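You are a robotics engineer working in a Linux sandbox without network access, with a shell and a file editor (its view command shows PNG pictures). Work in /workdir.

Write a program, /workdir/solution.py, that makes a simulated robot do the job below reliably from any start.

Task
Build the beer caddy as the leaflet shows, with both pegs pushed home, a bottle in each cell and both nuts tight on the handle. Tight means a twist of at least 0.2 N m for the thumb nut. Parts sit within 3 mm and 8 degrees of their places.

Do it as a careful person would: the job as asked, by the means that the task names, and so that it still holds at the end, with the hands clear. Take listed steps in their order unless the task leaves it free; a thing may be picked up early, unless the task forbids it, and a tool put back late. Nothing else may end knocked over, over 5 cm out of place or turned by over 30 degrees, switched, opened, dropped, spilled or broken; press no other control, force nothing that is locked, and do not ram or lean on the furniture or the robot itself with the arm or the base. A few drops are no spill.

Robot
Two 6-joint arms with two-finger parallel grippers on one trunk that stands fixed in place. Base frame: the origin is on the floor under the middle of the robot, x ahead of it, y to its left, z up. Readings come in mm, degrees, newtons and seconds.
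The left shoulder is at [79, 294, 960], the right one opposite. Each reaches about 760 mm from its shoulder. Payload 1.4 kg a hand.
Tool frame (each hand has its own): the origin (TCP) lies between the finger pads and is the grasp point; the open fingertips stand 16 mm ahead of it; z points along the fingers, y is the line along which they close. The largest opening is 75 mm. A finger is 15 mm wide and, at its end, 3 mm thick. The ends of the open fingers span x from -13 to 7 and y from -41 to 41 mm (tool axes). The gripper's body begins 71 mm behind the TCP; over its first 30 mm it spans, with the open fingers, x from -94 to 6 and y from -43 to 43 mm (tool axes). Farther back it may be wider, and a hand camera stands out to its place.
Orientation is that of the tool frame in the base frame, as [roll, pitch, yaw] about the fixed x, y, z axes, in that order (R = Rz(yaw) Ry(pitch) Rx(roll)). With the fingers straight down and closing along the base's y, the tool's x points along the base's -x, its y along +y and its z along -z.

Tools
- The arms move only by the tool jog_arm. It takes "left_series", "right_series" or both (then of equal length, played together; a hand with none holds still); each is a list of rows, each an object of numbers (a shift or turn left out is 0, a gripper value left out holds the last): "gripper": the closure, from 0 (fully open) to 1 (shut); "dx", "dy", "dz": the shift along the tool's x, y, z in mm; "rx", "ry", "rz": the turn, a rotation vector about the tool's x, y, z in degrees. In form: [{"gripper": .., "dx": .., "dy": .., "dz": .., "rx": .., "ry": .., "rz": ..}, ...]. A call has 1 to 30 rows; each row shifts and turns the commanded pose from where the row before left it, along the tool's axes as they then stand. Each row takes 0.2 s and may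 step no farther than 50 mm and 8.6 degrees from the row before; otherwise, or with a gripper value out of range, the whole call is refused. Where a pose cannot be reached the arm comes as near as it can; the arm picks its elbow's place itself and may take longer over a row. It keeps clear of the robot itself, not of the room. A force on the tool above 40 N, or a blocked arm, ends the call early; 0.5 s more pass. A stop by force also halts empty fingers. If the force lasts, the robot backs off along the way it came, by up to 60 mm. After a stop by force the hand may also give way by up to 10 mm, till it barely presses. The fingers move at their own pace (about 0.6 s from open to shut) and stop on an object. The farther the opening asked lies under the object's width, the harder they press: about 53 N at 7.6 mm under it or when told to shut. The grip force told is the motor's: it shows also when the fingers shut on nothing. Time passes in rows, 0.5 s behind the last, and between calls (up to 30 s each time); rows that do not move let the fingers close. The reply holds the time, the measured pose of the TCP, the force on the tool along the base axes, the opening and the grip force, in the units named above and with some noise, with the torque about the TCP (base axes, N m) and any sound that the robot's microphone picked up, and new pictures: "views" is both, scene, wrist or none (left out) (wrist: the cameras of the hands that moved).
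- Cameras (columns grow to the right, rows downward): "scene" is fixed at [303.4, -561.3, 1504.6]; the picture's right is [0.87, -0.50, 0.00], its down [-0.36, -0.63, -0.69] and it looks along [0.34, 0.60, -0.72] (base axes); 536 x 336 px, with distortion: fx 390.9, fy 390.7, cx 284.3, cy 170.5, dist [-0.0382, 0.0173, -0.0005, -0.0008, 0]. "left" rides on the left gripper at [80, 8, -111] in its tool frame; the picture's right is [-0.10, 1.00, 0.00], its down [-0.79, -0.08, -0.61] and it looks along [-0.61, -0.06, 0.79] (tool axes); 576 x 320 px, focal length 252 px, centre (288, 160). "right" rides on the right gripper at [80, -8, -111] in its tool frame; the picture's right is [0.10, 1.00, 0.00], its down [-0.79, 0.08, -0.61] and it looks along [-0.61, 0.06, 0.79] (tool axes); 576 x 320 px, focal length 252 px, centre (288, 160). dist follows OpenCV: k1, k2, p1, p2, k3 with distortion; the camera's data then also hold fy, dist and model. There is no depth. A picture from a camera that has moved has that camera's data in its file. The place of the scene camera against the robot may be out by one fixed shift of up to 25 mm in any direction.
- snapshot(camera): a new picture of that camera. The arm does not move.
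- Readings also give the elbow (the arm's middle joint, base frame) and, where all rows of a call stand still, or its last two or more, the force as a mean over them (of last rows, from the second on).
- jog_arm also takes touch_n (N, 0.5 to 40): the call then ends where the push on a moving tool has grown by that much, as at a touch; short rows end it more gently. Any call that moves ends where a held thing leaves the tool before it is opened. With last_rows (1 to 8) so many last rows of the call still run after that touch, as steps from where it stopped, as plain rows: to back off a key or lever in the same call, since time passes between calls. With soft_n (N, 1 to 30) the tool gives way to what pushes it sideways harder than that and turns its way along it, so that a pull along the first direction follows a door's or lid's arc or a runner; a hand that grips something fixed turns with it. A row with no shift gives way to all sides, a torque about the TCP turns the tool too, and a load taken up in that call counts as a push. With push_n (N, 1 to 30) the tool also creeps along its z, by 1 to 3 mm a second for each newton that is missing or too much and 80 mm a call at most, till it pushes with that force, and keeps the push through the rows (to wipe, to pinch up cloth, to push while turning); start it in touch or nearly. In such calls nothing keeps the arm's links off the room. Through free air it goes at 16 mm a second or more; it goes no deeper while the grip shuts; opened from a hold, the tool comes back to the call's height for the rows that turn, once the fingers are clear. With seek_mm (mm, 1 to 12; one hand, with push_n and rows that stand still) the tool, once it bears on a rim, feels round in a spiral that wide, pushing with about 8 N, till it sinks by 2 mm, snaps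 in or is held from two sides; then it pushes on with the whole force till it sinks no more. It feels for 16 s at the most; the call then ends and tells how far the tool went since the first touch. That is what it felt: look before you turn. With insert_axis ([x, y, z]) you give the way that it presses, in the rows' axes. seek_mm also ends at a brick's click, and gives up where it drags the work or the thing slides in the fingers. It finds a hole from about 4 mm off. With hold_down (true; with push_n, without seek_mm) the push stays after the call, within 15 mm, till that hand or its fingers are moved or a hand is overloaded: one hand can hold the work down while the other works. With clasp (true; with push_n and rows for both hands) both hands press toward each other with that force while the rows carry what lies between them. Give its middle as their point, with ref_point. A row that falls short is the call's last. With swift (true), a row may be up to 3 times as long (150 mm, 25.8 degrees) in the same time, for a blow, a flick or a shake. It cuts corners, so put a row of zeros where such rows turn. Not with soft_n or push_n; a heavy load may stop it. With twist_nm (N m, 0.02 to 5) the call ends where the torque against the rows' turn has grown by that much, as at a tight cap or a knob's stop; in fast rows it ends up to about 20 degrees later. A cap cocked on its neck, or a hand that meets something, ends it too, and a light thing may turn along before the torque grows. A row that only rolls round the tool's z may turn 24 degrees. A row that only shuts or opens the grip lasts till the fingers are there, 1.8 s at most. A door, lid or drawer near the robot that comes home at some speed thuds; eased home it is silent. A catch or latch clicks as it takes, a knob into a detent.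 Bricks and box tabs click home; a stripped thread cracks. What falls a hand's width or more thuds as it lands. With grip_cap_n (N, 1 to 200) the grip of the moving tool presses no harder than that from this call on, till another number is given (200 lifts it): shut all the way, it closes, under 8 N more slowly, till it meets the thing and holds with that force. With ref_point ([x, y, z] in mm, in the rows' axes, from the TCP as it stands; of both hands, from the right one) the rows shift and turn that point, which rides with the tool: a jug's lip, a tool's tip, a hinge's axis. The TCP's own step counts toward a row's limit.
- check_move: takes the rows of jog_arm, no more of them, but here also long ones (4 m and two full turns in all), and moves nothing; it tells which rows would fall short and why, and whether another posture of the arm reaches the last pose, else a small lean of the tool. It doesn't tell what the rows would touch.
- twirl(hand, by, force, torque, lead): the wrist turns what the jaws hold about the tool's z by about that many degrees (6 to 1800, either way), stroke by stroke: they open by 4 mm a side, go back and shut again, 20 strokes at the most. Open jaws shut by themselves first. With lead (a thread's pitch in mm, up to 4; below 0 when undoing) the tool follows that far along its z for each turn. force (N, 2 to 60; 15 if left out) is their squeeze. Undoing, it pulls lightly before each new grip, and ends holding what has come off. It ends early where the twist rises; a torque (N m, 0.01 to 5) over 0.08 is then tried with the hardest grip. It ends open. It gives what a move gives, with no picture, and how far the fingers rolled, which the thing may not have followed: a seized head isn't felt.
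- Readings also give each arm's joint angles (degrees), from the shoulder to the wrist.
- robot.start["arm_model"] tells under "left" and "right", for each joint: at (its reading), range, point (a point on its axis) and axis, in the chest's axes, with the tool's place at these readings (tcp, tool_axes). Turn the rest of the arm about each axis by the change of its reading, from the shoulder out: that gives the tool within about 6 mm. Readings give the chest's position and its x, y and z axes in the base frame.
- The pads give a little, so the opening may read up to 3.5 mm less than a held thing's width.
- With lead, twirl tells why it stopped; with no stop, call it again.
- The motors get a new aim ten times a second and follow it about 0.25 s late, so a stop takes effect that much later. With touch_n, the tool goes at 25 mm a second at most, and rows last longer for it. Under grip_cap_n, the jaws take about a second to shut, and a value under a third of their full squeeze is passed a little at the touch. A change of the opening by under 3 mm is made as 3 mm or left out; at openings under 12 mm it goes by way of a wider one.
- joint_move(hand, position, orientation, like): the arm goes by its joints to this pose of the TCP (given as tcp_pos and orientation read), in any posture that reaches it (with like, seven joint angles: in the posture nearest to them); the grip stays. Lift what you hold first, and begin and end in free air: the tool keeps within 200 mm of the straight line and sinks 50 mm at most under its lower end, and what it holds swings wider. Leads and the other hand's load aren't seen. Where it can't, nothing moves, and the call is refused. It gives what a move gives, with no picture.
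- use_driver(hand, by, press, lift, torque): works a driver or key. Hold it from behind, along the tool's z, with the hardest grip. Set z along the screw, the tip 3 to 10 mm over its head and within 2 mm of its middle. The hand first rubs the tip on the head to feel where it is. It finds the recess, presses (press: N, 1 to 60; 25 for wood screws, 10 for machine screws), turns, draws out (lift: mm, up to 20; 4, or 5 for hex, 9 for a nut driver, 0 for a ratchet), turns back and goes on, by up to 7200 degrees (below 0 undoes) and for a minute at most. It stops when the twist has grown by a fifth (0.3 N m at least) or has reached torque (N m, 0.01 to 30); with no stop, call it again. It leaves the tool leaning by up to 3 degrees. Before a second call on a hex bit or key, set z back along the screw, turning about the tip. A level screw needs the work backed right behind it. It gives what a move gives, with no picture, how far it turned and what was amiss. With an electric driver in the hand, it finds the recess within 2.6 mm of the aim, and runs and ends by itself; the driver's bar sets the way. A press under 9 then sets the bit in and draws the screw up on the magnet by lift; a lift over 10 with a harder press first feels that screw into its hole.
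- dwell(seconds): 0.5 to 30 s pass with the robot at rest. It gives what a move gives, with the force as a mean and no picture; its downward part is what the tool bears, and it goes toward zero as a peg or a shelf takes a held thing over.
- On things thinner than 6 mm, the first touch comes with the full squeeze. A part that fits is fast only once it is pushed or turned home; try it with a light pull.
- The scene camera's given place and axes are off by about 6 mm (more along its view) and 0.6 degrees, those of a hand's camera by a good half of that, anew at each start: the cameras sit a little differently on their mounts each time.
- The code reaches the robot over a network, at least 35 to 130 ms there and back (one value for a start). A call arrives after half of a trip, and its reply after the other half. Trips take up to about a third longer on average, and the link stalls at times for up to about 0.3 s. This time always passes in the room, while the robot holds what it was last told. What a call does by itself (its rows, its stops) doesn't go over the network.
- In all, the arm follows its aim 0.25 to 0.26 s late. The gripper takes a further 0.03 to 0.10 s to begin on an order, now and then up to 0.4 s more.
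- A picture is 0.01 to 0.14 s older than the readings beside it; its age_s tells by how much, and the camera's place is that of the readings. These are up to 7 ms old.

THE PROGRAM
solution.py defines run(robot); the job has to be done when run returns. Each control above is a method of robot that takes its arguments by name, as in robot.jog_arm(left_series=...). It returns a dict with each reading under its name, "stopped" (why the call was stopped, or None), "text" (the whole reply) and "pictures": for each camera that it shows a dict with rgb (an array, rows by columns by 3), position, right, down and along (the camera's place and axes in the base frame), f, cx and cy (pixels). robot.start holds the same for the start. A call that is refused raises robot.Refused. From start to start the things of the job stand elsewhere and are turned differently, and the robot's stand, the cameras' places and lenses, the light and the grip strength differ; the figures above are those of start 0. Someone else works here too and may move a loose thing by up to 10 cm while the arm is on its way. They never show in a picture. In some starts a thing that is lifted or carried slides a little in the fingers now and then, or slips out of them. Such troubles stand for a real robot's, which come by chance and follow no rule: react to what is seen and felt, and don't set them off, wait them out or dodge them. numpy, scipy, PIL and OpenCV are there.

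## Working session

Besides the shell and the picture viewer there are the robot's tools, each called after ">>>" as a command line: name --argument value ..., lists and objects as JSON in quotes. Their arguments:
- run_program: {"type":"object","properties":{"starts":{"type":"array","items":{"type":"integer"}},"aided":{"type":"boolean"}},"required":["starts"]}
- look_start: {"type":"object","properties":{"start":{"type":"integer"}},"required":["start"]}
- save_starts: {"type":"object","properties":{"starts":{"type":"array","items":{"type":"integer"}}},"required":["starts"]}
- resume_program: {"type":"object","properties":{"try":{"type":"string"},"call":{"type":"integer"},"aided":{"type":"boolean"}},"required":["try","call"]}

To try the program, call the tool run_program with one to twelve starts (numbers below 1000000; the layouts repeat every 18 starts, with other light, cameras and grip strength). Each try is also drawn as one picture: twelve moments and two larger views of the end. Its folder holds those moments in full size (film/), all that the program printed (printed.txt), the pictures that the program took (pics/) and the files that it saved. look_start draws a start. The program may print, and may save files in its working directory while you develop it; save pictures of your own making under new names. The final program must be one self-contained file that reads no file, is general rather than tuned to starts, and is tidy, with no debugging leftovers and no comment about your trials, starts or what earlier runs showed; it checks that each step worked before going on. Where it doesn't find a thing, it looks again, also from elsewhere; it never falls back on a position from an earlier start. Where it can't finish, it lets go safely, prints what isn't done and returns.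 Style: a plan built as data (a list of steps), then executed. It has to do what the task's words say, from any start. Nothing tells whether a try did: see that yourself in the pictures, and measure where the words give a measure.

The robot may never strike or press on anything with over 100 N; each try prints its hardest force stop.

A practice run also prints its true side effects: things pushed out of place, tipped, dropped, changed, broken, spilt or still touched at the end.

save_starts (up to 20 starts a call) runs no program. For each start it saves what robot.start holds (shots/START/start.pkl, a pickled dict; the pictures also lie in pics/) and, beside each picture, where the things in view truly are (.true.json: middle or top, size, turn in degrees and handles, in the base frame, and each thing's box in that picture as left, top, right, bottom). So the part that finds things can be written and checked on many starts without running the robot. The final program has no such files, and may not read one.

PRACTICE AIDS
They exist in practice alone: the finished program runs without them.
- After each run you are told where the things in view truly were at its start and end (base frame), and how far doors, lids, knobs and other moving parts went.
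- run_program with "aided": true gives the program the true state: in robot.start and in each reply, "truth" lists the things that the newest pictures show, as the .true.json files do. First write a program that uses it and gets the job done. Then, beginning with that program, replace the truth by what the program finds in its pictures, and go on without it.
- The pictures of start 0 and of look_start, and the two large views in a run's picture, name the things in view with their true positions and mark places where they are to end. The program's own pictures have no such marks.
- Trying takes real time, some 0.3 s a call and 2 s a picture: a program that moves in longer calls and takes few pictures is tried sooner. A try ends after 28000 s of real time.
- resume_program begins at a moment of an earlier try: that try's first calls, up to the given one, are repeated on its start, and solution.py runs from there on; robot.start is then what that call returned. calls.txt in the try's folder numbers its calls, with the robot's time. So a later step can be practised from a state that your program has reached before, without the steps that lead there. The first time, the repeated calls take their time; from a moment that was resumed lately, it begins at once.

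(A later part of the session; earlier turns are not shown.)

```bash
cd /workdir && wc -l src/*.py && cat src/p8*.py
```

```text
   198 src/p1_geometry.py
   207 src/p2_shapes.py
   211 src/p3_sight.py
   237 src/p4_world.py
   256 src/p5_finding.py
   292 src/p6_planning.py
   172 src/p7_motion.py
   326 src/p8_handling.py
   304 src/p9_bench.py
   297 src/pa_fitting.py
   115 src/pb_finishing.py
    34 src/pc_plan.py
  2649 total


# ---------------------------------------------------------------- how each part is held and where it goes

def pinch(x, y, tip_z, yaw, pitch):
    """The tool's pose that has the pads' ends at (x, y) and the lowest fingertip at tip_z."""
    turn = pointing(yaw, pitch)
    place = np.array([x, y, 0.0]) - 9 * turn[:, 2]
    place[2] = tip_z - (FINGER_TIP @ turn.T)[:, 2].min()
    return frame(place, turn)


def peg_pinch(yaw, pitch):
    """One finger on the end of the peg's head, the other on its shoulder, just over the shaft."""
    return backed(frame((-19, 0, 0), pointing(yaw, pitch)), 20.5)


# width: between the fingers; play: how much wider they open; rise: the lift that frees the part;
# turns: the turns about z that leave it the same; grips: (cost, the tool's pose in the part's frame);
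# spares: more grips, which serve only to move it about on the bench.
Handling = namedtuple("Handling", "width play rise turns grips spares", defaults=[[]])
ROUND = tuple(range(0, 360, 15))
HANDLING = {
    "floor": Handling(19.6, 8, 0, (0, 180), [
        (pitch / 100, pinch(82.2, 0, 10, yaw, pitch)) for yaw in (90, 270) for pitch in (10, 25, 38, 48)]),
    "end board": Handling(12, 18, 45, (0,), [
        (pitch / 100, pinch(0, 0, 172, yaw, pitch)) for yaw in (90, 270) for pitch in (25, 35, 45, 55, 70, 85)]),
    "peg": Handling(22, 14, 35, (0,), [
        (0, pinch(-24, 0, -6, yaw, pitch)) for yaw, pitch in ((0, 39), (0, 42), (180, -30), (180, -33), (180, -36))], [
        *((abs(pitch - 32) / 60, peg_pinch(yaw, pitch)) for yaw in (90, 270) for pitch in (10, 20, 30, 40)),
        *((pitch / 100 + (x > 0), pinch(x, 0, -6, yaw, pitch))
          for x in (-19, 14) for yaw in (0, 180) for pitch in (10, 28, 43))]),
    "slat": Handling(8, 16, 40, (0, 180), [
        (abs(pitch - 15) / 60, pinch(-x, 0, 57, 0, pitch)) for pitch, x in ((0, 44), (10, 28), (20, 12), (27, 0))]),
    "notched divider": Handling(6, 16, 40, (0, 180), [
        (pitch / 60, pinch(x, 0, 57, 0, pitch)) for pitch in (0, 10, 20, 30) for x in (-20, 20)]),
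    "forked divider": Handling(6, 16, 40, (0, 180), [
        (pitch / 60, pinch(-x, 0, 51, 0, pitch)) for pitch, x in ((0, 44), (10, 28), (20, 12))]),
    "bottle": Handling(30, 20, 35, ROUND, [
        (abs(pitch - 45) / 100, pinch(0, 0, 150, 0, pitch)) for pitch in (30, 45, 60, 72)], [
        (1.0, pinch(0, 0, 150, 0, 86))]),
    "handle": Handling(26, 18, 35, (0, 180), [
        (pitch / 100, pinch(0, 0, 3, 0, pitch)) for pitch in (5, 15, 25, 35, 43)], [
        (0.6 + pitch / 100, pinch(x, 0, 3, 0, pitch)) for x in (-50, 50) for pitch in (10, 28, 43)]),
    "nut": Handling(25, 18, 35, ROUND, [
        (pitch / 60, pinch(-1, 0, 3.5, 0, pitch)) for pitch in (5, 15, 25, 35, 43)]),
}

# A place on the caddy: the part's pose in the floor's frame, the way in which it goes in, how far
# from its place it first meets the caddy, how far from its place it is let go, the hands for it,
# and the seat of the part that has to stand true for it.
Seat = namedtuple("Seat", "kind pose way entry release hands through", defaults=[HANDS, None])
BOARD_SEATS = [Seat("end board", flat(66 * end, 0, 4, 90 + 90 * end), -UP, 20, 0) for end in (-1, 1)]
PEG_SEAT = Seat("peg", flat(-84, 0, 14), np.array([1, 0, 0]), 38, 0, ["right"], BOARD_SEATS[0])
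FAR_PEG_SEAT = Seat("peg", flat(84, 0, 14, 180), np.array([-1, 0, 0]), 38, 0, [])
SLAT_SEATS = [Seat("slat", flat(0, 64.6 * side, 24), -UP, 84, 0) for side in (-1, 1)]
NOTCHED_SEAT = Seat("notched divider", flat(0, 0, 16, 90), -UP, 80, 0)
FORKED_SEAT = Seat("forked divider", flat(0, 0, 24), -UP, 64, 48, through=NOTCHED_SEAT)
BOTTLE_SEATS = [Seat("bottle", flat(31.5 * end, 31.8 * side, 24), -UP, 72, 0) for side in (-1, 1) for end in (-1, 1)]
HANDLE_SEAT = Seat("handle", flat(0, 0, 209), -UP, 32, 0)
NUT_SEATS = [Seat("nut", flat(66 * end, 0, 225), -UP, 16, 8) for end in (-1, 1)]
BULK = [*BOARD_SEATS, PEG_SEAT, FAR_PEG_SEAT, *SLAT_SEATS, *BOTTLE_SEATS, HANDLE_SEAT]

# One way to do half of a move: the tool's poses, and the part's pose with the turn that was chosen.
Half = namedtuple("Half", "cost blockers pose tools")
Move = namedtuple("Move", "cost hand thing grip take give")


def holds(kind, opening):
    """Whether fingers that have shut to this opening have such a part between them."""
    width = HANDLING[kind].width
    narrowest = 8 if kind == "peg" else width  # a peg may be held by its shaft
    return min(0.72 * narrowest, narrowest - 4) < opening < width + 2


def short_of(seat, mm):
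    """The part's pose, in the floor's frame, while it has still so far to go."""
    return shifted(seat.pose, -mm * seat.way)


def is_started(seat, pose):
    """Whether a part at this pose in the floor's frame has entered its seat, if only part of the way."""
    togo = (seat.pose - pose)[:3, 3] @ seat.way
    return togo < seat.entry - 4 and norm((short_of(seat, togo) - pose)[:3, 3]) < 5


def best_half(room, poses, tools_for, margin=None):
    """The cheapest of some like poses of a part; tools_for gives the tool's poses for one of them."""
    def spare(pose):
        return min(joint_room(room.world.joints_to(room.hand, tool)) for tool in tools_for(pose))

    def twist(pose):
        joints = room.world.joints_to(room.hand, tools_for(pose)[0])
        return (abs(joints[5]) + abs(joints[4] - 90)) / 300

    best = Half(np.inf, [], None, None)
    for pose in sorted((pose for pose in poses if spare(pose) >= (margin or room.world.margin) - 1.5), key=twist):
        if twist(pose) + 0.45 < best.cost:
            cost, blockers = room.judge(tools_for(pose), margin)
            best = min(best, Half(cost + twist(pose), blockers, pose, tools_for(pose)), key=lambda half: half.cost)
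    return best


def alike(kind, pose):
    return [pose @ flat(0, 0, 0, turn) for turn in HANDLING[kind].turns]


def on_bench(room, kind, pose, grip):
    """The best way to take a part from this pose with this grip, or to set it down there."""
    rise = HANDLING[kind].rise
    return best_half(room, alike(kind, pose), lambda at: [backed(at @ grip), at @ grip, raised(at @ grip, rise)])


def on_caddy(room, floor, seat, grip, margin=None):
    """The best way to lead a part to its seat with this grip."""
    def tools_for(pose):
        tools = [floor @ shifted(pose, -mm * seat.way) @ grip
                 for mm in (seat.entry + 20, (seat.entry + seat.release) / 2, seat.release)]
        return tools + [backed(tools[-1], 25)]

    return best_half(room, alike(seat.kind, seat.pose), tools_for, margin)


def gripper_room(world, hand, kind, **room):
    handling = HANDLING[kind]
    return Room(world, hand, handling.width + handling.play, loaded=False, others=(), **room)


def stock(world, kind):
    """The parts of a kind that are not yet on the caddy."""
    return [thing for thing in world.all(kind) if thing.seat is None]


def moves_to(world, seat, floor_pose, things, **room):
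    """The ways to take one of these things to a seat, cheapest first; for None, only the way in counts."""
    moves = []
    for hand in seat.hands:
        space = gripper_room(world, hand, seat.kind, **room)
        for cost, grip in HANDLING[seat.kind].grips:
            give = on_caddy(space, floor_pose, seat, grip)
            for thing in things if give.cost < np.inf else ():
                space.overlook(thing)
                take = Half(0, [], None, []) if thing is None else on_bench(space, seat.kind, world.pose(thing), grip)
                space.overlook(None)
                blockers = [blocker for blocker in give.blockers if blocker is not thing]
                total = cost + take.cost + give.cost - 3 * (len(give.blockers) - len(blockers))
                moves.append(Move(total, hand, thing, grip, take, give._replace(blockers=blockers)))
    return sorted((move for move in moves if move.cost < np.inf), key=lambda move: move.cost)


def rehearse(world, floor, site, seats):
    """Seat by seat, the moves that there would be if the caddy stood at a site with nothing loose about."""
    caddy = members(world, floor)
    built = [(thing.shape, site @ inv(world.pose(floor)) @ world.pose(thing)) for thing in caddy if thing.kind != "peg"]
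    gone = caddy + [thing for thing in world.things if is_loose(thing)]
    for seat in seats:
        racked = [thing for thing in stock(world, seat.kind) if thing not in gone]
        moves = moves_to(world, seat, site, racked or [None], ignore=gone, extra=built)
        yield moves
        gone = gone + [move.thing for move in moves[:1]]
        if seat.kind != "peg":
            built = built + [(SHAPES[seat.kind], site @ seat.pose)]


def arm_space(world, hand, kind, tools):
    """The bodies of an arm that handles a kind of part at these poses of the tool."""
    opening = HANDLING[kind].width + HANDLING[kind].play
    return [body for tool in tools for body in world.arm_bodies(hand, world.joints_to(hand, tool), opening)]


def sites_for(world, floor, seats):
    """Places for the caddy, best first, from which most of the next seats can be served."""
    caddy, now, found = members(world, floor), world.pose(floor), []
    others = [thing for thing in world.things if thing not in caddy]
    solids, loose = Solids([(thing.shape, world.pose(thing)) for thing in others]), list(map(is_loose, others))
    nearest, rack = max(world.bench[0, 3] + WORKTOP[0, 0] + 85, 350), world.bench[1, 3]

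    def judge(site, bonus=0.0):
        close = solids.gaps(apply(site, skin(floor.shape, 11.0))) < 14
        if not (close & ~np.array(loose)).any():
            costs = [moves[0].cost for moves in itertools.takewhile(len, rehearse(world, floor, site, seats))]
            cost = sum(costs) + 4 * (len(seats) - len(costs)) + 3 * (len(costs) < len(seats)) + 0.3 * close.sum()
            if costs:
                found.append((cost + norm(site[:3, 3] - now[:3, 3]) / 300 - bonus, site))

    def site_at(x, y, yaw):
        return flat(max(x, nearest), min(y, rack - 212), BENCH_Z, yaw)

    judge(now, 0.3 * len(seats))
    for turn in range(150):
        if turn < 24 or len(found) < 4:
            judge(site_at(*[nearest + 15, rack - 240, 122] + (1 + turn / 40) * world.random.uniform(-1, 1, 3) * [40, 50, 20]))
    for _ in range(24 * bool(found)):
        best = sorted(found, key=lambda entry: entry[0])[world.random.integers(min(2, len(found)))][1]
        judge(site_at(*[*best[:2, 3], yaw_of(best)] + world.random.normal(size=3) * [12, 12, 5]))
    return [site for _, site in sorted(found, key=lambda entry: entry[0])]


def slides_between(world, floor, start, site):
    """The ways to slide the caddy from one site to another, held by a board or by the wall beyond an empty mortise.

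    A board rocks its peg loose when it is dragged, so the far one is spared unless other tries have failed."""
    built = {thing: inv(world.pose(floor)) @ world.pose(thing) for thing in members(world, floor)}
    spared = world.margin > 2 and any(thing.kind == "peg" for thing in built)
    boards, moves = [thing for thing in built if thing.kind == "end board" and not (spared and built[thing][0, 3] > 0)], []
    others = [thing for thing in world.things if thing not in built]
    solids = Solids([(thing.shape, world.pose(thing)) for thing in others])
    points = np.vstack(skins([(thing.shape, pose) for thing, pose in built.items()]))
    shift, turn = site[:3, 3] - start[:3, 3], wrap(yaw_of(site) - yaw_of(start))
    turns = [turn + more for more in ((0,) if boards else (-180, 0, 180)) if abs(turn + more) < 130]
    for turn, lead in itertools.product(turns, (1.0, 2.0, 0.5)):
        path = [frame(start[:3, 3] + share ** (1 / lead) * shift, rot("z", share * turn) @ start[:3, :3])
                for share in np.linspace(0, 1, 9)]
        gaps = np.array([solids.gaps(apply(pose, points)) for pose in path])
        swept = [thing for thing, gap in zip(others, gaps.T) if gap[1:].min() < min(12, gap[0] - 1)]
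        if not all(map(is_loose, swept)):
            continue
        for hand, thing in itertools.product(HANDS, boards or [floor]):
            room = gripper_room(world, hand, thing.kind, ignore=list(built))
            rest = [(part.shape, start @ pose) for part, pose in built.items() if part is not thing]
            alone = gripper_room(world, hand, thing.kind, ignore=world.things, extra=rest)
            for (cost, grip), held in itertools.product(HANDLING[thing.kind].grips, alike(thing.kind, built[thing])):
                tools = [pose @ held @ grip for pose in path]
                tools = [backed(tools[0])] + tools + [backed(tools[-1])]
                reach, blockers = room.judge(tools)
                rolls = [world.joints_to(hand, tool)[5] for tool in tools]
                if reach < np.inf and alone.judge(tools[:2])[0] < np.inf and np.abs(np.diff(rolls)).max() < 60:
                    blockers = blockers + [blocker for blocker in swept if blocker not in blockers]
                    cost += reach + 3 * len(swept) + abs(turn) / 200 + 0.1 * (lead != 1)
                    take = Half(0, blockers, start @ held, tools)
                    moves.append(Move(cost, hand, thing, grip, take, Half(0, [], path, tools)))
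    return sorted(moves, key=lambda move: move.cost)


def route_to(world, floor, sites):
    """The stops by which the caddy can be slid to one of some sites: that site, and one before it if need be."""
    now, random, routes = world.pose(floor), world.random, []
    for site in sites[:16]:
        if np.allclose(site, now):
            return []
        if slides_between(world, floor, now, site):
            return [site]
    for turn in range(200 * bool(sites)):
        site = sites[random.integers(min(len(sites), 1 + turn // 20))]
        angle = wrap(yaw_of(site) - yaw_of(now))
        angle -= 360 * np.sign(angle) * (abs(angle) > 110 and turn % 2)
        place = (now[:2, 3] + site[:2, 3]) / 2 + random.normal(size=2) * min(20 + turn / 2, 60) - (0, 20)
        stop = flat(max(place[0], site[0, 3]), place[1], BENCH_Z, yaw_of(now) + random.uniform(0.35, 0.65) * angle)
        first = slides_between(world, floor, now, stop)
        second = first and slides_between(world, floor, stop, site)
        if second:
            routes.append((first[0].cost + second[0].cost, [stop, site]))
        if len(routes) >= 6:
            break
    return min(routes, key=lambda route: route[0])[1] if routes else None


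def takes_of(room, thing, pose):
    """The first halves of all moves by which a hand can take a thing from a pose on the bench."""
    handling = HANDLING[thing.kind]
    return [Move(cost + take.cost, room.hand, thing, grip, take, None) for cost, grip in handling.grips + handling.spares
            for take in [on_bench(room, thing.kind, pose, grip)] if take.cost < np.inf]


def room_beside(world, hand, thing, site):
    """The room for taking a thing once the finished caddy stands at a site."""
    caddy = [(SHAPES[seat.kind], site @ seat.pose) for seat in BULK] + [(SHAPES["floor"], site)]
    return gripper_room(world, hand, thing.kind, ignore=[thing, *members(world, world.all("floor")[0])], extra=caddy)


def within_grasp(world, thing, site=None):
    """Whether a hand can take a thing, as things stand or with the finished caddy at a site."""
    return any(takes_of(gripper_room(world, hand, thing.kind, ignore=[thing]) if site is None
                        else room_beside(world, hand, thing, site), thing, world.pose(thing)) for hand in HANDS)


def parking_for(world, thing, taboo, uses, needed, site):
    """A move that sets a thing down clear of the taboo bodies, where one of its later moves can take it.

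    uses are those moves; needed tells that the thing is moved for their sake alone, if only to where their
    hand can fetch it; the caddy will stand at site. Of a thing in a hand, only the second half counts."""
    kind, pose, random = thing.kind, world.pose(thing), world.random
    rooms = {hand: gripper_room(world, hand, kind, ignore=[thing]) for hand in HANDS}
    afterwards = {hand: room_beside(world, hand, thing, site) for hand in HANDS} if not needed else rooms
    takes = [Move(0, hand, thing, inv(thing.pose), None, None) for hand in HANDS if world.held(hand) is thing]
    takes = takes or [move for hand in HANDS for move in takes_of(rooms[hand], thing, pose)]
    takes.sort(key=lambda move: move.cost)
    strangers = [hand for hand in HANDS if any(use.hand == hand for use in uses) and all(move.hand != hand for move in takes)]
    things, taboo = Solids(rooms["left"].bodies[:-1]), Solids(list(taboo) + [(TRUNK, frame())])
    points, (low, high) = skin(thing.shape, 11.0), WORKTOP + [(25, 0), (0, 0)]
    best, tried = Move(np.inf, *[None] * 5), 0
    for turn in range(4000 * bool(takes)):
        spot = world.bench @ flat(*random.uniform(low, high), -points[:, 2].min(), random.uniform(0, 360))
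        placed = apply(spot, points)
        if (apply(inv(world.bench), placed)[:, 0].min() < low[0] or things.gaps(placed).min() < 32 - turn / 250
                or taboo.gaps(placed).min() < 18):
            continue
        gives = [move._replace(cost=move.cost + give.cost + norm(spot[:3, 3] - pose[:3, 3]) / 1000, give=give)
                 for move in takes[:8] if move.cost + 0.9 < best.cost
                 for give in [on_bench(rooms[move.hand], kind, spot, move.grip)] if not give.blockers]
        move = min(gives, key=lambda move: move.cost, default=best)
        if move.cost + 0.45 < best.cost:
            later = [use.cost - uses[0].cost + on_bench(afterwards[use.hand], kind, spot, use.grip).cost for use in uses[:6]]
            later += [3.5 + relay.cost for hand in strangers for relay in takes_of(afterwards[hand], thing, spot)]
            best = min(best, move._replace(cost=move.cost + min(later + [np.inf if needed else 5.0])),
                       key=lambda move: move.cost)
        tried += 1
        if tried > 80 and best.cost < np.inf or tried > 600:
            break
    return best if best.cost < np.inf else None


def stroke_round(world, nut):
    """The hand, the grip and the tool's turns, in clockwise order, of the best stroke that turns a nut."""
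    place, found = world.pose(nut)[:3, 3], []
    for hand in HANDS:
        room = gripper_room(world, hand, "nut", ignore=[nut] + world.all("handle"))
        for cost, grip in HANDLING["nut"].grips:
            turns, costs = [], []
            for turn in range(180, -181, -10):
                tool = flat(*place, turn) @ grip
                costs = costs[-13:] + [room.judge([raised(tool, -7), backed(tool, 25)], 6.0)[0]]
                turns = turns[-13:] + [turn] if costs[-1] < np.inf else []
                if len(turns) > 4:
                    found.append((cost + np.mean(costs[-len(turns):]) + 40 / len(turns), hand, grip, turns))
    return min(found, key=lambda entry: entry[0])[1:] if found else None
```

```bash
cd /workdir && cat src/p9*.py src/pa*.py
```

```text
# ---------------------------------------------------------------- work on the bench

GRIPPED = np.array([1.2, 0.25, 1.2, 0.4, 1.2, 0.4])  # doubt about a part in the fingers, along the tool's axes
# Points over the worktop that a search has to see: just above it, and as high as a bottle's cap.
GRID = np.mgrid[WORKTOP[0, 0] + 15:WORKTOP[1, 0]:28, WORKTOP[0, 1]:WORKTOP[1, 1]:28, 12:166:150].reshape(3, -1).T


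class Bench:
    """Finds, takes, moves and sets down things."""

    def __init__(self, robot):
        self.arms = Arms(robot)
        self.world = self.arms.world
        self.unseen, self.vain_looks = np.ones(len(GRID)), 0
        self.site, self.reserved, self.uses = None, [], {}
        views = {hand: View(robot.start["pictures"][hand]) for hand in HANDS}
        for hand in HANDS:
            self.look(hand, view=views[hand])
        find_missing(self.world, "left", views["left"])

    @property
    def floor(self):
        return self.world.all("floor")[0]

    def check_grip(self, hand):
        """Tells whether a hand has lost what it held; over its rack or seat, a part mostly falls back into that."""
        world, thing = self.world, self.world.held(hand)
        if thing is None or holds(thing.kind, world.opening[hand]):
            return False
        parent, pose, seat = thing.berth
        if parent and norm((world.pose(parent) @ pose - world.pose(thing))[:2, 3]) < 20:
            world.put(thing, parent, pose, spread(1, z=1, tilt=0.7, yaw=0.7))
            thing.seat = seat
        else:
            self.lose(thing)
        self.release(hand, thing.kind)
        return True

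    def look(self, hand, watched=(), view=None):
        world = self.world
        if any([self.check_grip(holder) for holder in HANDS]):
            raise Changed("a part has slipped out of the fingers")
        scores = absorb(world, hand, view or self.arms.picture(hand), watched)
        if watched and any(floor.misses >= 4 for floor in world.all("floor")):
            raise Changed("the caddy is not where it was")
        if world.bench is not None:
            camera, points = world.pose(world.camera[hand]), apply(world.bench, GRID)
            nearness = np.minimum(300 / np.linalg.norm(points - camera[:3, 3], axis=1), 1) ** 2
            self.unseen *= 1 - 0.8 * nearness * Outlook(world, hand).shown(camera, points)
        return scores

    def go_to_any(self, hand, choices):
        """Goes to the first of some sets of joint angles to which there is a way; tells whether there was one."""
        for joints in choices[:16:5]:
            with contextlib.suppress(NoWay):
                self.arms.travel(hand, joints)
                return True
        return False

    def view_from(self, hand, choices, watched=()):
        return self.look(hand, watched) if self.go_to_any(hand, choices) else {}

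    def face(self, thing, eye=None):
        """Takes a hand to where it sees a thing well, by default the nearest free one; gives that hand."""
        world, point = self.world, apply(self.world.pose(thing), thing.shape.corners.mean(0))
        eye = eye or min(HANDS, key=lambda hand: (bool(world.held(hand)), norm(point - arm_base(hand))))
        self.go_to_any(eye, Outlook(world, eye).on_pair(thing, [self.floor], point, np.array([1, 1, 1, 0.3, 0.3, 0])))
        return eye

    def rest(self, hand):
        pose = frame((265, 320 * side_of(hand), 1050), pointing(-25 * side_of(hand), 18))
        joints = self.world.joints_to(hand, pose)
        if norm(joints - self.world.joints[hand]) > 8 and not self.world.held(hand):
            self.arms.travel(hand, joints)
            self.look(hand)

    def make_room(self, hand):
        """Takes the other arm out of the way; if this one hems it in, this one goes first."""
        try:
            self.rest(other(hand))
        except NoWay:
            self.arms.withdraw(hand)
            self.rest(hand)
            self.rest(other(hand))

    def reach(self, hand, tools, opening=None):
        """Takes the tool to the first of some poses, with the other arm clear of them all."""
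        world = self.world
        joints = [world.joints_to(hand, tool) for tool in tools]
        space = Room(world, hand, opening)
        passed = [*np.linspace(world.joints[hand], joints[0], 8), *joints]
        if min(space.gaps(angles)[space.other_arm].min() for angles in passed) < 30:
            self.make_room(hand)
        try:
            self.arms.travel(hand, joints[0], opening)
        except NoWay:
            self.make_room(hand)
            self.arms.travel(hand, joints[0], opening)

    def search(self, kinds):
        """Takes one more look for things of these kinds, at what has been seen least."""
        world = self.world
        points, known = apply(AHEAD if world.bench is None else world.bench, GRID), len(world.things)
        wanted = self.unseen * np.where(GRID[:, 2] > 100, "bottle" in kinds, kinds != ["bottle"])
        free = [hand for hand in HANDS if not world.held(hand)]
        weights = {hand: wanted * soft(side_of(hand) * points[:, 1] + 60, 50) for hand in free}
        hand = max(free, key=lambda hand: weights[hand].sum() * world.random.uniform(0.6, 1))
        self.unseen **= 0.75
        self.view_from(hand, Outlook(world, hand).on_points(points, weights[hand] ** 2))
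        self.vain_looks = (self.vain_looks + 1) * (len(world.things) <= known)

    def find(self, kind):
        """Looks about while parts are missing, longest for those that are needed now, and checks each new find."""
        world = self.world
        while True:
            kinds = [sought.members[-1][0] for sought in missing(world)]
            needed = {"end board", "floor", "bottle"} & set(kinds) or kind in kinds and not stock(world, kind)
            if kinds and self.vain_looks < (25 if needed else 10):
                self.search(kinds)
            elif needed:
                self.vain_looks = 0
                raise Trouble("not found: " + ", ".join(kinds))
            elif doubtful(world):
                thing = doubtful(world)[0]
                with contextlib.suppress(Changed):
                    self.confirm(self.face(thing), thing)
                thing.found_from = None
            else:
                return

    def lose(self, thing):
        """Gives up a thing's place; it will be looked for, first round where it was."""
        away = np.linalg.norm(apply(self.world.bench, GRID)[:, :2] - self.world.pose(thing)[:2, 3], axis=1)
        self.unseen, self.vain_looks = np.maximum(self.unseen, 0.15 + np.exp(-(away / 120) ** 2)), 0
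        if thing in self.world.things:
            self.world.things.remove(thing)

    def confirm(self, hand, thing):
        """Looks at a thing that is about to be taken, allowing that it may have been moved."""
        world, view = self.world, self.arms.picture(hand)
        loose = thing.parent is None
        for width in (1, 7):
            if loose:
                world.loosen(thing, ON_BENCH * [width, width, 1, 1, 1, 1.5 * width])
            agreement, outline = self.look(hand, [thing], view).get(thing, (1, 0))
            if thing not in world.things:
                break
            if agreement > min(0.44 if loose else 0.2, (outline - 5) / 25) or thing.seat:
                return
        self.lose(thing)
        self.look(hand, view=view)
        raise Changed(f"the {thing.kind} is not where it was")

    def grasp(self, move):
        """Shuts the fingers on the thing of a move."""
        world, arms, hand, thing = self.world, self.arms, move.hand, move.thing
        handling = HANDLING[thing.kind]
        turn = inv(world.pose(thing)) @ min(alike(thing.kind, world.pose(thing)),
                                            key=lambda pose: norm(difference(pose, move.take.pose)[1]))
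        self.reach(hand, move.take.tools, handling.width + handling.play)
        for mm in (20, 0):
            self.confirm(hand, thing)
            tool = world.pose(thing) @ turn @ move.grip
            shift, twist = difference(move.take.tools[1], tool)
            if norm(shift) > 9 or norm(twist) > 9:
                raise Changed(f"the {thing.kind} has been moved")
            arms.line(hand, *([backed(tool, 42)] * (mm > 0)), backed(tool, mm), mm=8 if mm else 4, free=mm > 0)
        arms.settle(hand, tool, 2.0, 2)
        width = arms.grip(hand, 0)
        if not holds(thing.kind, width):
            arms.grip(hand, handling.width + handling.play)
            arms.line(hand, backed(arms.tool(hand), 45))
            raise Changed(f"the fingers shut to {width:.1f} mm instead of holding the {thing.kind}")
        return turn

    def take(self, move):
        """Takes a thing and lifts it free; one that has entered its seat stays in it."""
        world, arms, hand, thing = self.world, self.arms, move.hand, move.thing
        turn = self.grasp(move)
        seat, thing.berth = thing.seat, (thing.parent, thing.pose, thing.seat)
        started = seat and is_started(seat, thing.pose)
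        shift, twist = difference(frame(), inv(arms.tool(hand)) @ world.pose(thing) @ turn @ move.grip)
        pose = frame(shift * [1, 0, 1], from_rotvec(twist * [0, 1, 0])) @ inv(move.grip)
        world.put(thing, world.tool[hand], pose, EXACT)
        world.loosen(thing, GRIPPED, arms.tool(hand))
        thing.seat = None
        if not started:
            way = -(seat.entry + 10) * world.pose(self.floor)[:3, :3] @ seat.way if seat else HANDLING[thing.kind].rise * UP
            arms.line(hand, shifted(arms.tool(hand), way), mm=6, free=False)
        self.look(hand)

    def release(self, hand, kind):
        """Takes the strain off an arm and opens its fingers."""
        self.arms.follow(hand, [self.world.joints[hand]], free=False)
        self.arms.grip(hand, HANDLING[kind].width + HANDLING[kind].play)

    def let_go(self, hand, kind):
        self.release(hand, kind)
        self.arms.withdraw(hand)

    def set_down(self, move):
        world, arms, hand, thing = self.world, self.arms, move.hand, move.thing
        spot = move.give.pose
        self.reach(hand, [raised(spot, HANDLING[thing.kind].rise) @ inv(thing.pose), *move.give.tools])
        world.loosen(thing, SLID, arms.tool(hand))
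        self.look(hand)
        arms.line(hand, raised(spot, 8) @ inv(thing.pose), mm=8)
        arms.line(hand, raised(spot, -1.5) @ inv(thing.pose), mm=3, free=False)
        there = world.pose(thing)
        world.put(thing, None, flat(*there[:2, 3], spot[2, 3], yaw_of(there)), ON_BENCH * [3, 3, 1, 1, 1, 4])
        self.let_go(hand, thing.kind)
        self.look(hand, [thing])

    def park(self, thing, taboo=(), uses=None, depth=0):
        """Moves a thing out of the way, or to where one of the given moves can take it."""
        later, needed = uses or self.uses.get(thing.kind, []), uses is not None
        move = (parking_for(self.world, thing, self.reserved + list(taboo), later, needed, self.site)
                or parking_for(self.world, thing, taboo, later, needed, self.site))
        if move is None:
            if thing.parent is None:
                self.confirm(self.face(thing), thing)
                self.give_way(thing)
            raise NoWay(f"there is no place to which the {thing.kind} can be moved")
        if move.take and move.take.blockers and depth < 3:
            bodies = arm_space(self.world, move.hand, thing.kind, move.take.tools)
            return self.park(move.take.blockers[0], list(taboo) + bodies, depth=depth + 1)
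        if move.take:
            self.take(move)
        self.set_down(move)

    def give_way(self, thing):
        """Slides the caddy off a thing that it hems in, once no nearer approach has helped."""
        world, now = self.world, self.world.pose(self.floor)
        if world.margin > 1 or within_grasp(world, thing):
            return
        for site in (shifted(now, mm * rot("z", angle)[:, 0]) for mm in (50, 90) for angle in (0, 45, -45, 90, -90)):
            moves = slides_between(world, self.floor, now, site) if within_grasp(world, thing, site) else []
            if moves and not moves[0].take.blockers:
                return self.slide(moves[0])

    def reserve(self, site, seats):
        """Notes the space that the caddy and the hands will need, and the grips that suit its seats."""
        self.site, self.reserved, self.uses = site, [(SHAPES["turning space"], site)], {}
        for seat, moves in zip(seats, rehearse(self.world, self.floor, site, seats)):
            for move in moves[:1]:
                self.reserved += arm_space(self.world, move.hand, seat.kind, move.give.tools[::2] + move.take.tools[:2])
            self.uses[seat.kind] = sorted(self.uses.get(seat.kind, []) + moves[:4], key=lambda move: move.cost)

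    def rename_ends(self):
        """Turns the floor's frame end for end; nothing moves."""
        world, floor = self.world, self.floor
        parts = members(world, floor)[1:]
        for part in parts:
            world.attach(part, None)
        floor.pose = floor.pose @ flat(0, 0, 0, 180)
        for part in parts:
            world.attach(part, floor)

    def slide(self, move):
        """Slides the caddy along the path of a move."""
        world, arms, hand, floor = self.world, self.arms, move.hand, self.floor
        self.grasp(move)
        in_hand, path = inv(arms.tool(hand)) @ world.pose(floor), move.give.pose
        try:
            arms.drag(hand, [pose @ inv(path[0]) @ world.pose(floor) for pose in path[1:]], in_hand)
        finally:
            there = arms.tool(hand) @ in_hand
            flip = 180 * (move.thing is floor and yaw_of(there) < 0)
            world.put(floor, None, flat(*there[:2, 3], BENCH_Z, yaw_of(there) + flip), ON_BENCH * [4, 4, 1, 1, 1, 3])
            self.let_go(hand, move.thing.kind)
        self.look(hand)

    def slide_to(self, site):
        """Slides the caddy to a site; what lies in its path, or would be hemmed in by it, is moved first."""
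        world = self.world
        for _ in range(12):
            self.find("floor")
            moves = slides_between(world, self.floor, world.pose(self.floor), site)
            if not moves:
                break
            near = [thing for thing in filter(is_loose, world.things) if norm(thing.pose[:2, 3] - site[:2, 3]) < 220]
            blockers = moves[0].take.blockers or [
                thing for thing in near if not within_grasp(world, thing, site) and within_grasp(world, thing)]
            if not blockers:
                return self.slide(moves[0])
            taboo = arm_space(self.world, moves[0].hand, moves[0].thing.kind, moves[0].take.tools[::2])
            self.park(blockers[0], taboo + [(SHAPES["turning space"], pose) for pose in moves[0].give.pose])
        raise Changed("the caddy's path is not free")

    def move_caddy(self, seats, later=()):
        """Brings the caddy to where the arms can serve the next seats; tells whether it had to be moved."""
        self.find("floor")
        route = route_to(self.world, self.floor, sites_for(self.world, self.floor, seats))
< truncated lines 296-331 >
    """The poses, in the floor's frame, through which a part goes to its seat."""

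    def __init__(self, seat, pose, signs=(1, 1, 1)):
        self.seat, self.home, self.signs, self.course = seat, pose, np.array(signs), COURSES[seat.kind]
        self.lead = np.array(self.course.lead) * [*signs[:2], 1]
        self.levels, *self.angles = np.array(self.course.profile, float).T
        self.start, self.end = self.levels[-1], self.levels[0]
        self.strays = np.zeros((2, 3))  # how far the rim at each gate stands off its place

    def pose(self, togo, shift=np.zeros(3), swing=0.0):
        dip_x, dip_y, yaw = self.signs * [np.interp(togo, self.levels, column) for column in self.angles]
        dipped = frame(self.lead, rot("z", swing) @ rot("y", dip_x) @ rot("x", -dip_y)) @ frame(-self.lead)
        stray = self.strays[sum(togo < gate - 4.5 for gate in self.course.gates[:-1])]
        return shifted(self.home @ flat(0, 0, 0, yaw) @ dipped, shift + stray - togo * self.seat.way)

    def togo(self, pose):
        return float((apply(self.home, self.lead) - apply(pose, self.lead)) @ self.seat.way)


class Fitter(Bench):
    """Brings parts to the caddy and fits them."""

    def on_floor(self, thing):
        return inv(self.world.pose(self.floor)) @ self.world.pose(thing)

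    def tool_to(self, thing, pose):
        """The tool's pose that has a held thing at a pose in the floor's frame."""
        return self.world.pose(self.floor) @ pose @ inv(thing.pose)

    def occupant(self, seat):
        """The part that has been put on a seat, if any."""
        return next((thing for thing in members(self.world, self.floor)[1:]
                     if thing.kind == seat.kind and norm(thing.pose[:2, 3] - seat.pose[:2, 3]) < 30), None)

    def touched(self, mm=0.7):
        """Allows that a touch has shifted the caddy and rocked its boards."""
        for floor in self.world.all("floor"):
            unsettle(self.world, floor, mm)
        for board in self.world.all("end board"):
            if board.seat:
                self.world.loosen(board, WOBBLE * min(mm / 0.7, 1), self.world.pose(board))

    def aim_at_studs(self, way):
        """Leads a way to the tips of the studs as they stand, since the boards may lean."""
        tips = [apply(board.pose, (0, 0, 237)) for board in self.world.all("end board")]
        tips.sort(key=lambda tip: norm(tip - apply(way.home, way.lead)))
        way.strays = np.array([(x - np.copysign(66, x), y, 0) for x, y, _ in tips])

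    def best_way(self, hand, thing, seat):
        """Of the like ways in which a held thing may go in, the one that leaves the arm most room."""
        world, room = self.world, gripper_room(self.world, hand, seat.kind)
        home = on_caddy(room, world.pose(self.floor), seat, inv(thing.pose), 1.0).pose
        if home is None:
            raise NoWay(f"the {hand} hand can't bring the {seat.kind} to its place as it holds it")

        def cost(way):
            joints = [world.joints_to(hand, self.tool_to(thing, way.pose(togo))) for togo in way.levels]
            return sum(4 / max(joint_room(q) + 2, 0.1) + 6 / max(room.clearance(q) + 2, 0.1) for q in joints)

        return min((Way(seat, home, signs) for signs in itertools.product((1, -1), repeat=3)), key=cost)

    def doubt_of(self, thing, point):
        """How far off (mm) a thing may stand from where it is thought to be on the caddy; also what counts in that."""
        weights = np.array([1, 1, 0.6, 0.3, 0.3, 0.8]) * MATTERS.get(thing.kind, 1)
        return np.sqrt(np.diag(self.world.doubt(thing, self.floor, point)) @ weights ** 2 / 3), weights

    def watch(self, hand, thing, way):
        """Looks until it is known closely how a held thing stands to the caddy; gives the hand that sees it best."""
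        world, eye = self.world, hand
        tools = [self.tool_to(thing, way.pose(togo)) for togo in (way.seat.entry, way.end)]
        others = [world.joints[hand]] + [world.joints_to(hand, tool) for tool in tools + [backed(tools[-1])]]
        self.look(hand, [thing])
        for _ in range(4):
            point = apply(world.pose(thing), way.lead)
            doubt, weights = self.doubt_of(thing, point)
            if doubt < 0.3:
                break
            eye = other(hand)
            views = Outlook(world, eye, others=others).on_pair(thing, members(world, self.floor), point, weights)
            self.view_from(eye, views, [thing])
        return eye

    def lead_to(self, hand, thing, way, togo, free=True):
        """Moves a held thing along its way, without force."""
        levels = np.linspace(way.togo(self.on_floor(thing)), togo, 5)[1:]
        self.arms.line(hand, *(self.tool_to(thing, way.pose(level)) for level in levels), mm=6, free=free)

    def press(self, hand, thing, way, steps):
        """Leads a held thing through steps of (mm to go, shift, swing, force); gives how far it has yet to go."""
        world, turn = self.world, self.world.pose(self.floor)[:3, :3]
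        point = thing.pose[:3, 3]
        joints = [world.joints_to(hand, self.tool_to(thing, way.pose(*step[:3]))) for step in steps]
        self.arms.send({hand: self.arms.steer(hand, joints, [(point, turn @ step[3]) for step in steps])[0]})
        return way.togo(self.on_floor(thing))

    def review(self, hand, thing, eye):
        """Looks at a held thing after it has touched the caddy; gives it in the floor's frame."""
        self.touched()
        self.world.loosen(thing, SLID, self.arms.tool(hand))
        self.look(eye, [thing])
        return self.on_floor(thing)

    def lead_in(self, hand, thing, way, eye):
        """Advances a held thing, feeling round wherever it catches; tells whether it got to its place."""
        seat, still = way.seat, np.zeros(3)
        across = np.linalg.svd(seat.way[None])[2][1:]
        togo, stride, effort = way.togo(self.on_floor(thing)), 4.0, 0
        while effort < 6 and togo > way.end + 2:
            goal = max([togo - stride, way.end - 1.5] + [gate - 4 for gate in way.course.gates if gate < togo - 1])
            if effort == 0:
                levels = np.linspace(togo, goal, int((togo - goal) / 3) + 3)[1:]
                steps = [(level, still, 0, 0.5 * seat.way) for level in levels]
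            else:
                goal, force = togo - 2, (1 + 0.3 * effort) * seat.way
                steps = [(goal, 0.6 * effort * side, 0.4 * effort * np.sin(0.3 * turn), force + 0.25 * effort * side)
                         for turn in range(1, 21) for side in [ring(1, 8)[turn % 8] @ across]]
                steps += [(goal, still, 0, force)]
            before, togo = togo, self.press(hand, thing, way, steps + steps[-1:])
            if effort and (thing.kind == "peg" or effort % 3 == 0):  # a peg that catches shoves the caddy along
                togo = way.togo(self.review(hand, thing, eye))
            went = before - togo > max(0.5 * (before - goal), 2 if effort else 0)
            stride, effort = min(2 * stride, 20) if went and togo < goal + 2.5 else 4.0, 0 if went else effort + 1
        if togo < way.end + 3:  # it may have dropped in while it was still dipped
            self.press(hand, thing, way, [(way.end - 0.5, still, 0, way.course.force * seat.way)] * 3)
        return togo < way.end + 3

    def line_up(self, hand, thing, way, eye):
        """Brings a held thing to just before its seat, by eye."""
        for gap in (8, 3):
            self.lead_to(hand, thing, way, way.seat.entry + gap)
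            self.look(eye, [thing])
            if thing.kind in ("handle", "nut"):
                self.aim_at_studs(way)
        self.arms.settle(hand, self.tool_to(thing, way.pose(way.seat.entry + 2)), 0.8)

    def fit(self, hand, thing, seat):
        """Carries a held thing to its seat and leads it in; gives the way that it went."""
        way = self.best_way(hand, thing, seat)
        if not is_started(seat, self.on_floor(thing)):
            tools = [self.tool_to(thing, way.pose(togo)) for togo in (way.start, seat.entry, way.end)]
            self.reach(hand, tools + [backed(tools[-1])])
        thing.berth = self.floor, way.home, seat
        for _ in range(3):
            self.world.loosen(thing, SLID, self.arms.tool(hand))
            eye = self.watch(hand, thing, way)
            if not is_started(seat, self.on_floor(thing)):
                self.line_up(hand, thing, way, eye)
            done = self.lead_in(hand, thing, way, eye)
            if way.togo(self.review(hand, thing, eye)) < way.end + 4 and done:
                return way
            if not done:
                self.back_out(hand)
        raise Changed(f"the {thing.kind} does not go into its place")

    def back_out(self, hand):
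        """Draws a held thing out of its seat, if it is in it; a peg goes by short steps, lest the caddy follow."""
        thing = self.world.held(hand)
        seat = thing and thing.berth[2]
        for _ in range(8):
            if not seat or not is_started(seat._replace(entry=seat.entry + 14), self.on_floor(thing)):
                return
            way = self.best_way(hand, thing, seat)
            togo = way.togo(self.on_floor(thing)) + 12 if thing.kind == "peg" else way.start
            self.lead_to(hand, thing, way, togo, free=False)
            self.review(hand, thing, hand)

    def leave(self, hand, thing, way):
        """Opens the fingers on a thing that is at its seat."""
        self.world.put(thing, self.floor, way.pose(way.end) if thing.kind == "nut" else way.home, spread(0.3))
        thing.seat = way.seat
        self.release(hand, thing.kind)

    def centre(self, hand, bottle, way):
        """Lifts a bottle that stands between the open fingers over to the middle of its cell, if it is off it.

        Only while a bottle stands free does its cap tell where its foot is."""
        world, arms = self.world, self.arms
        for _ in range(3):
            world.loosen(bottle, 1.5 * ON_BENCH)
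            for eye in HANDS:
                self.look(eye, [bottle])
            log('   centre',bottle.pose[:3,3]-way.home[:3,3])
            if norm((bottle.pose - way.home)[:2, 3]) < 1.9:
                return
            world.attach(bottle, world.tool[hand])
            bottle.seat = None
            arms.grip(hand, 0)
            arms.settle(hand, self.tool_to(bottle, way.pose(3)), 0.5, 4)
            self.lead_to(hand, bottle, way, -1, free=False)
            self.leave(hand, bottle, way)

    def sits(self, thing, seat, within=None):
        """Looks until it has seen where a part on the caddy lies; tells whether that is so near to its seat.

        Each further round of looks starts afresh, from better viewpoints and with more doubt."""
        within, middle = within or LEEWAY.get(thing.kind, 2.5), thing.shape.corners.mean(0) * UP
        play, found = PLAY.get(thing.kind, spread(0.3, z=0.3, tilt=0.7, yaw=0.3)), []
        for doubt in (0, within / 2, within / 2 + 8):
            self.world.put(thing, self.floor, short_of(seat, doubt) if doubt else thing.pose,
                           play + (doubt or 0.5 + within / 5) * np.abs([*seat.way, 0, 0, 0]))
            scores = [(0, 1e-6)]
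            for eye in HANDS:
                scores.append(self.look(self.face(thing, eye) if doubt else eye, [thing]).get(thing, (0, 0)))
            agreements, outline = np.array(scores).T
            agreement = np.average(agreements, weights=outline)
            log('   sits',thing.kind,np.array(scores[1:]).ravel(),apply(thing.pose, middle) - apply(seat.pose, middle),difference(seat.pose,thing.pose)[1])
            if outline.sum() > 8 and agreement > 0.48:
                rolled = thing.kind == "peg" and tilt_of(thing.pose) > 7
                if norm(apply(thing.pose, middle) - apply(seat.pose, middle)) < within and not rolled:
                    return True
                found.append((agreement, thing.pose))
        if found:
            thing.pose = max(found, key=lambda entry: entry[0])[1]
            if is_started(seat, thing.pose):  # the fingers will square it as they shut
                thing.pose = frame(thing.pose[:3, 3], seat.pose[:3, :3])
            return False
        if outline.sum() > 15 and agreement < 0.25:
            self.lose(thing)
        raise Changed(f"the {thing.kind} is not seen at its place")

    def free_hands(self, kept=None):
        """Sets down what the hands hold, except a part of the kind to be kept."""
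        for thing in filter(None, map(self.world.held, HANDS)):
            if thing.kind != kept:
                self.park(thing)

    def fetch(self, seats):
        """Takes a part for the first of the seats, or the one that sits badly in it; gives the hand that has it.

        Loose things are put out of its way, and the caddy is moved if need be."""
        world, seat = self.world, seats[0]
        for _ in range(12):
            self.find(seat.kind)
            site, misfits = world.pose(self.floor), list(filter(None, [self.occupant(seat)]))
            things = misfits or stock(world, seat.kind)
            if not things:
                raise Trouble(f"the {seat.kind} is lost")
            moves = moves_to(world, seat, site, things, ignore=misfits)
            if moves and not moves[0].take.blockers + moves[0].give.blockers:
                self.take(moves[0])
                return moves[0].hand
            uses = moves_to(world, seat, site, [None], ignore=things)
            if moves:
                tools = moves[0].take.tools + moves[0].give.tools
                blockers = moves[0].take.blockers + moves[0].give.blockers
                self.park(blockers[0], arm_space(world, moves[0].hand, seat.kind, tools))
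            elif uses and is_loose(things[0]):
                things.sort(key=lambda thing: norm(world.pose(thing)[:2, 3] - arm_base(uses[0].hand)[:2]))
                self.park(max(things, key=lambda thing: within_grasp(world, thing)), uses=uses)
            elif not self.move_caddy(seats):
                break
        raise NoWay(f"no way was found to bring the {seat.kind} to its place")

    def add(self, seats):
        """Fits a part to the first of the seats, unless one sits there as it should."""
        world, seat = self.world, seats[0]
        if self.occupant(seat) and self.sits(self.occupant(seat), seat):
            return
        if seat.through and not any(map(world.held, HANDS)):
            self.add([seat.through, *seats])
        self.free_hands(None if self.occupant(seat) else seat.kind)
        hand = next((hand for hand in HANDS if world.held(hand)), None) or self.fetch(seats)
        thing = world.held(hand)
        way = self.fit(hand, thing, seat)
        self.leave(hand, thing, way)
        if thing.kind == "bottle":
            self.centre(hand, thing, way)
        self.arms.withdraw(hand)
        if not self.sits(thing, seat):
            raise Changed(f"the {thing.kind} sits badly")
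```

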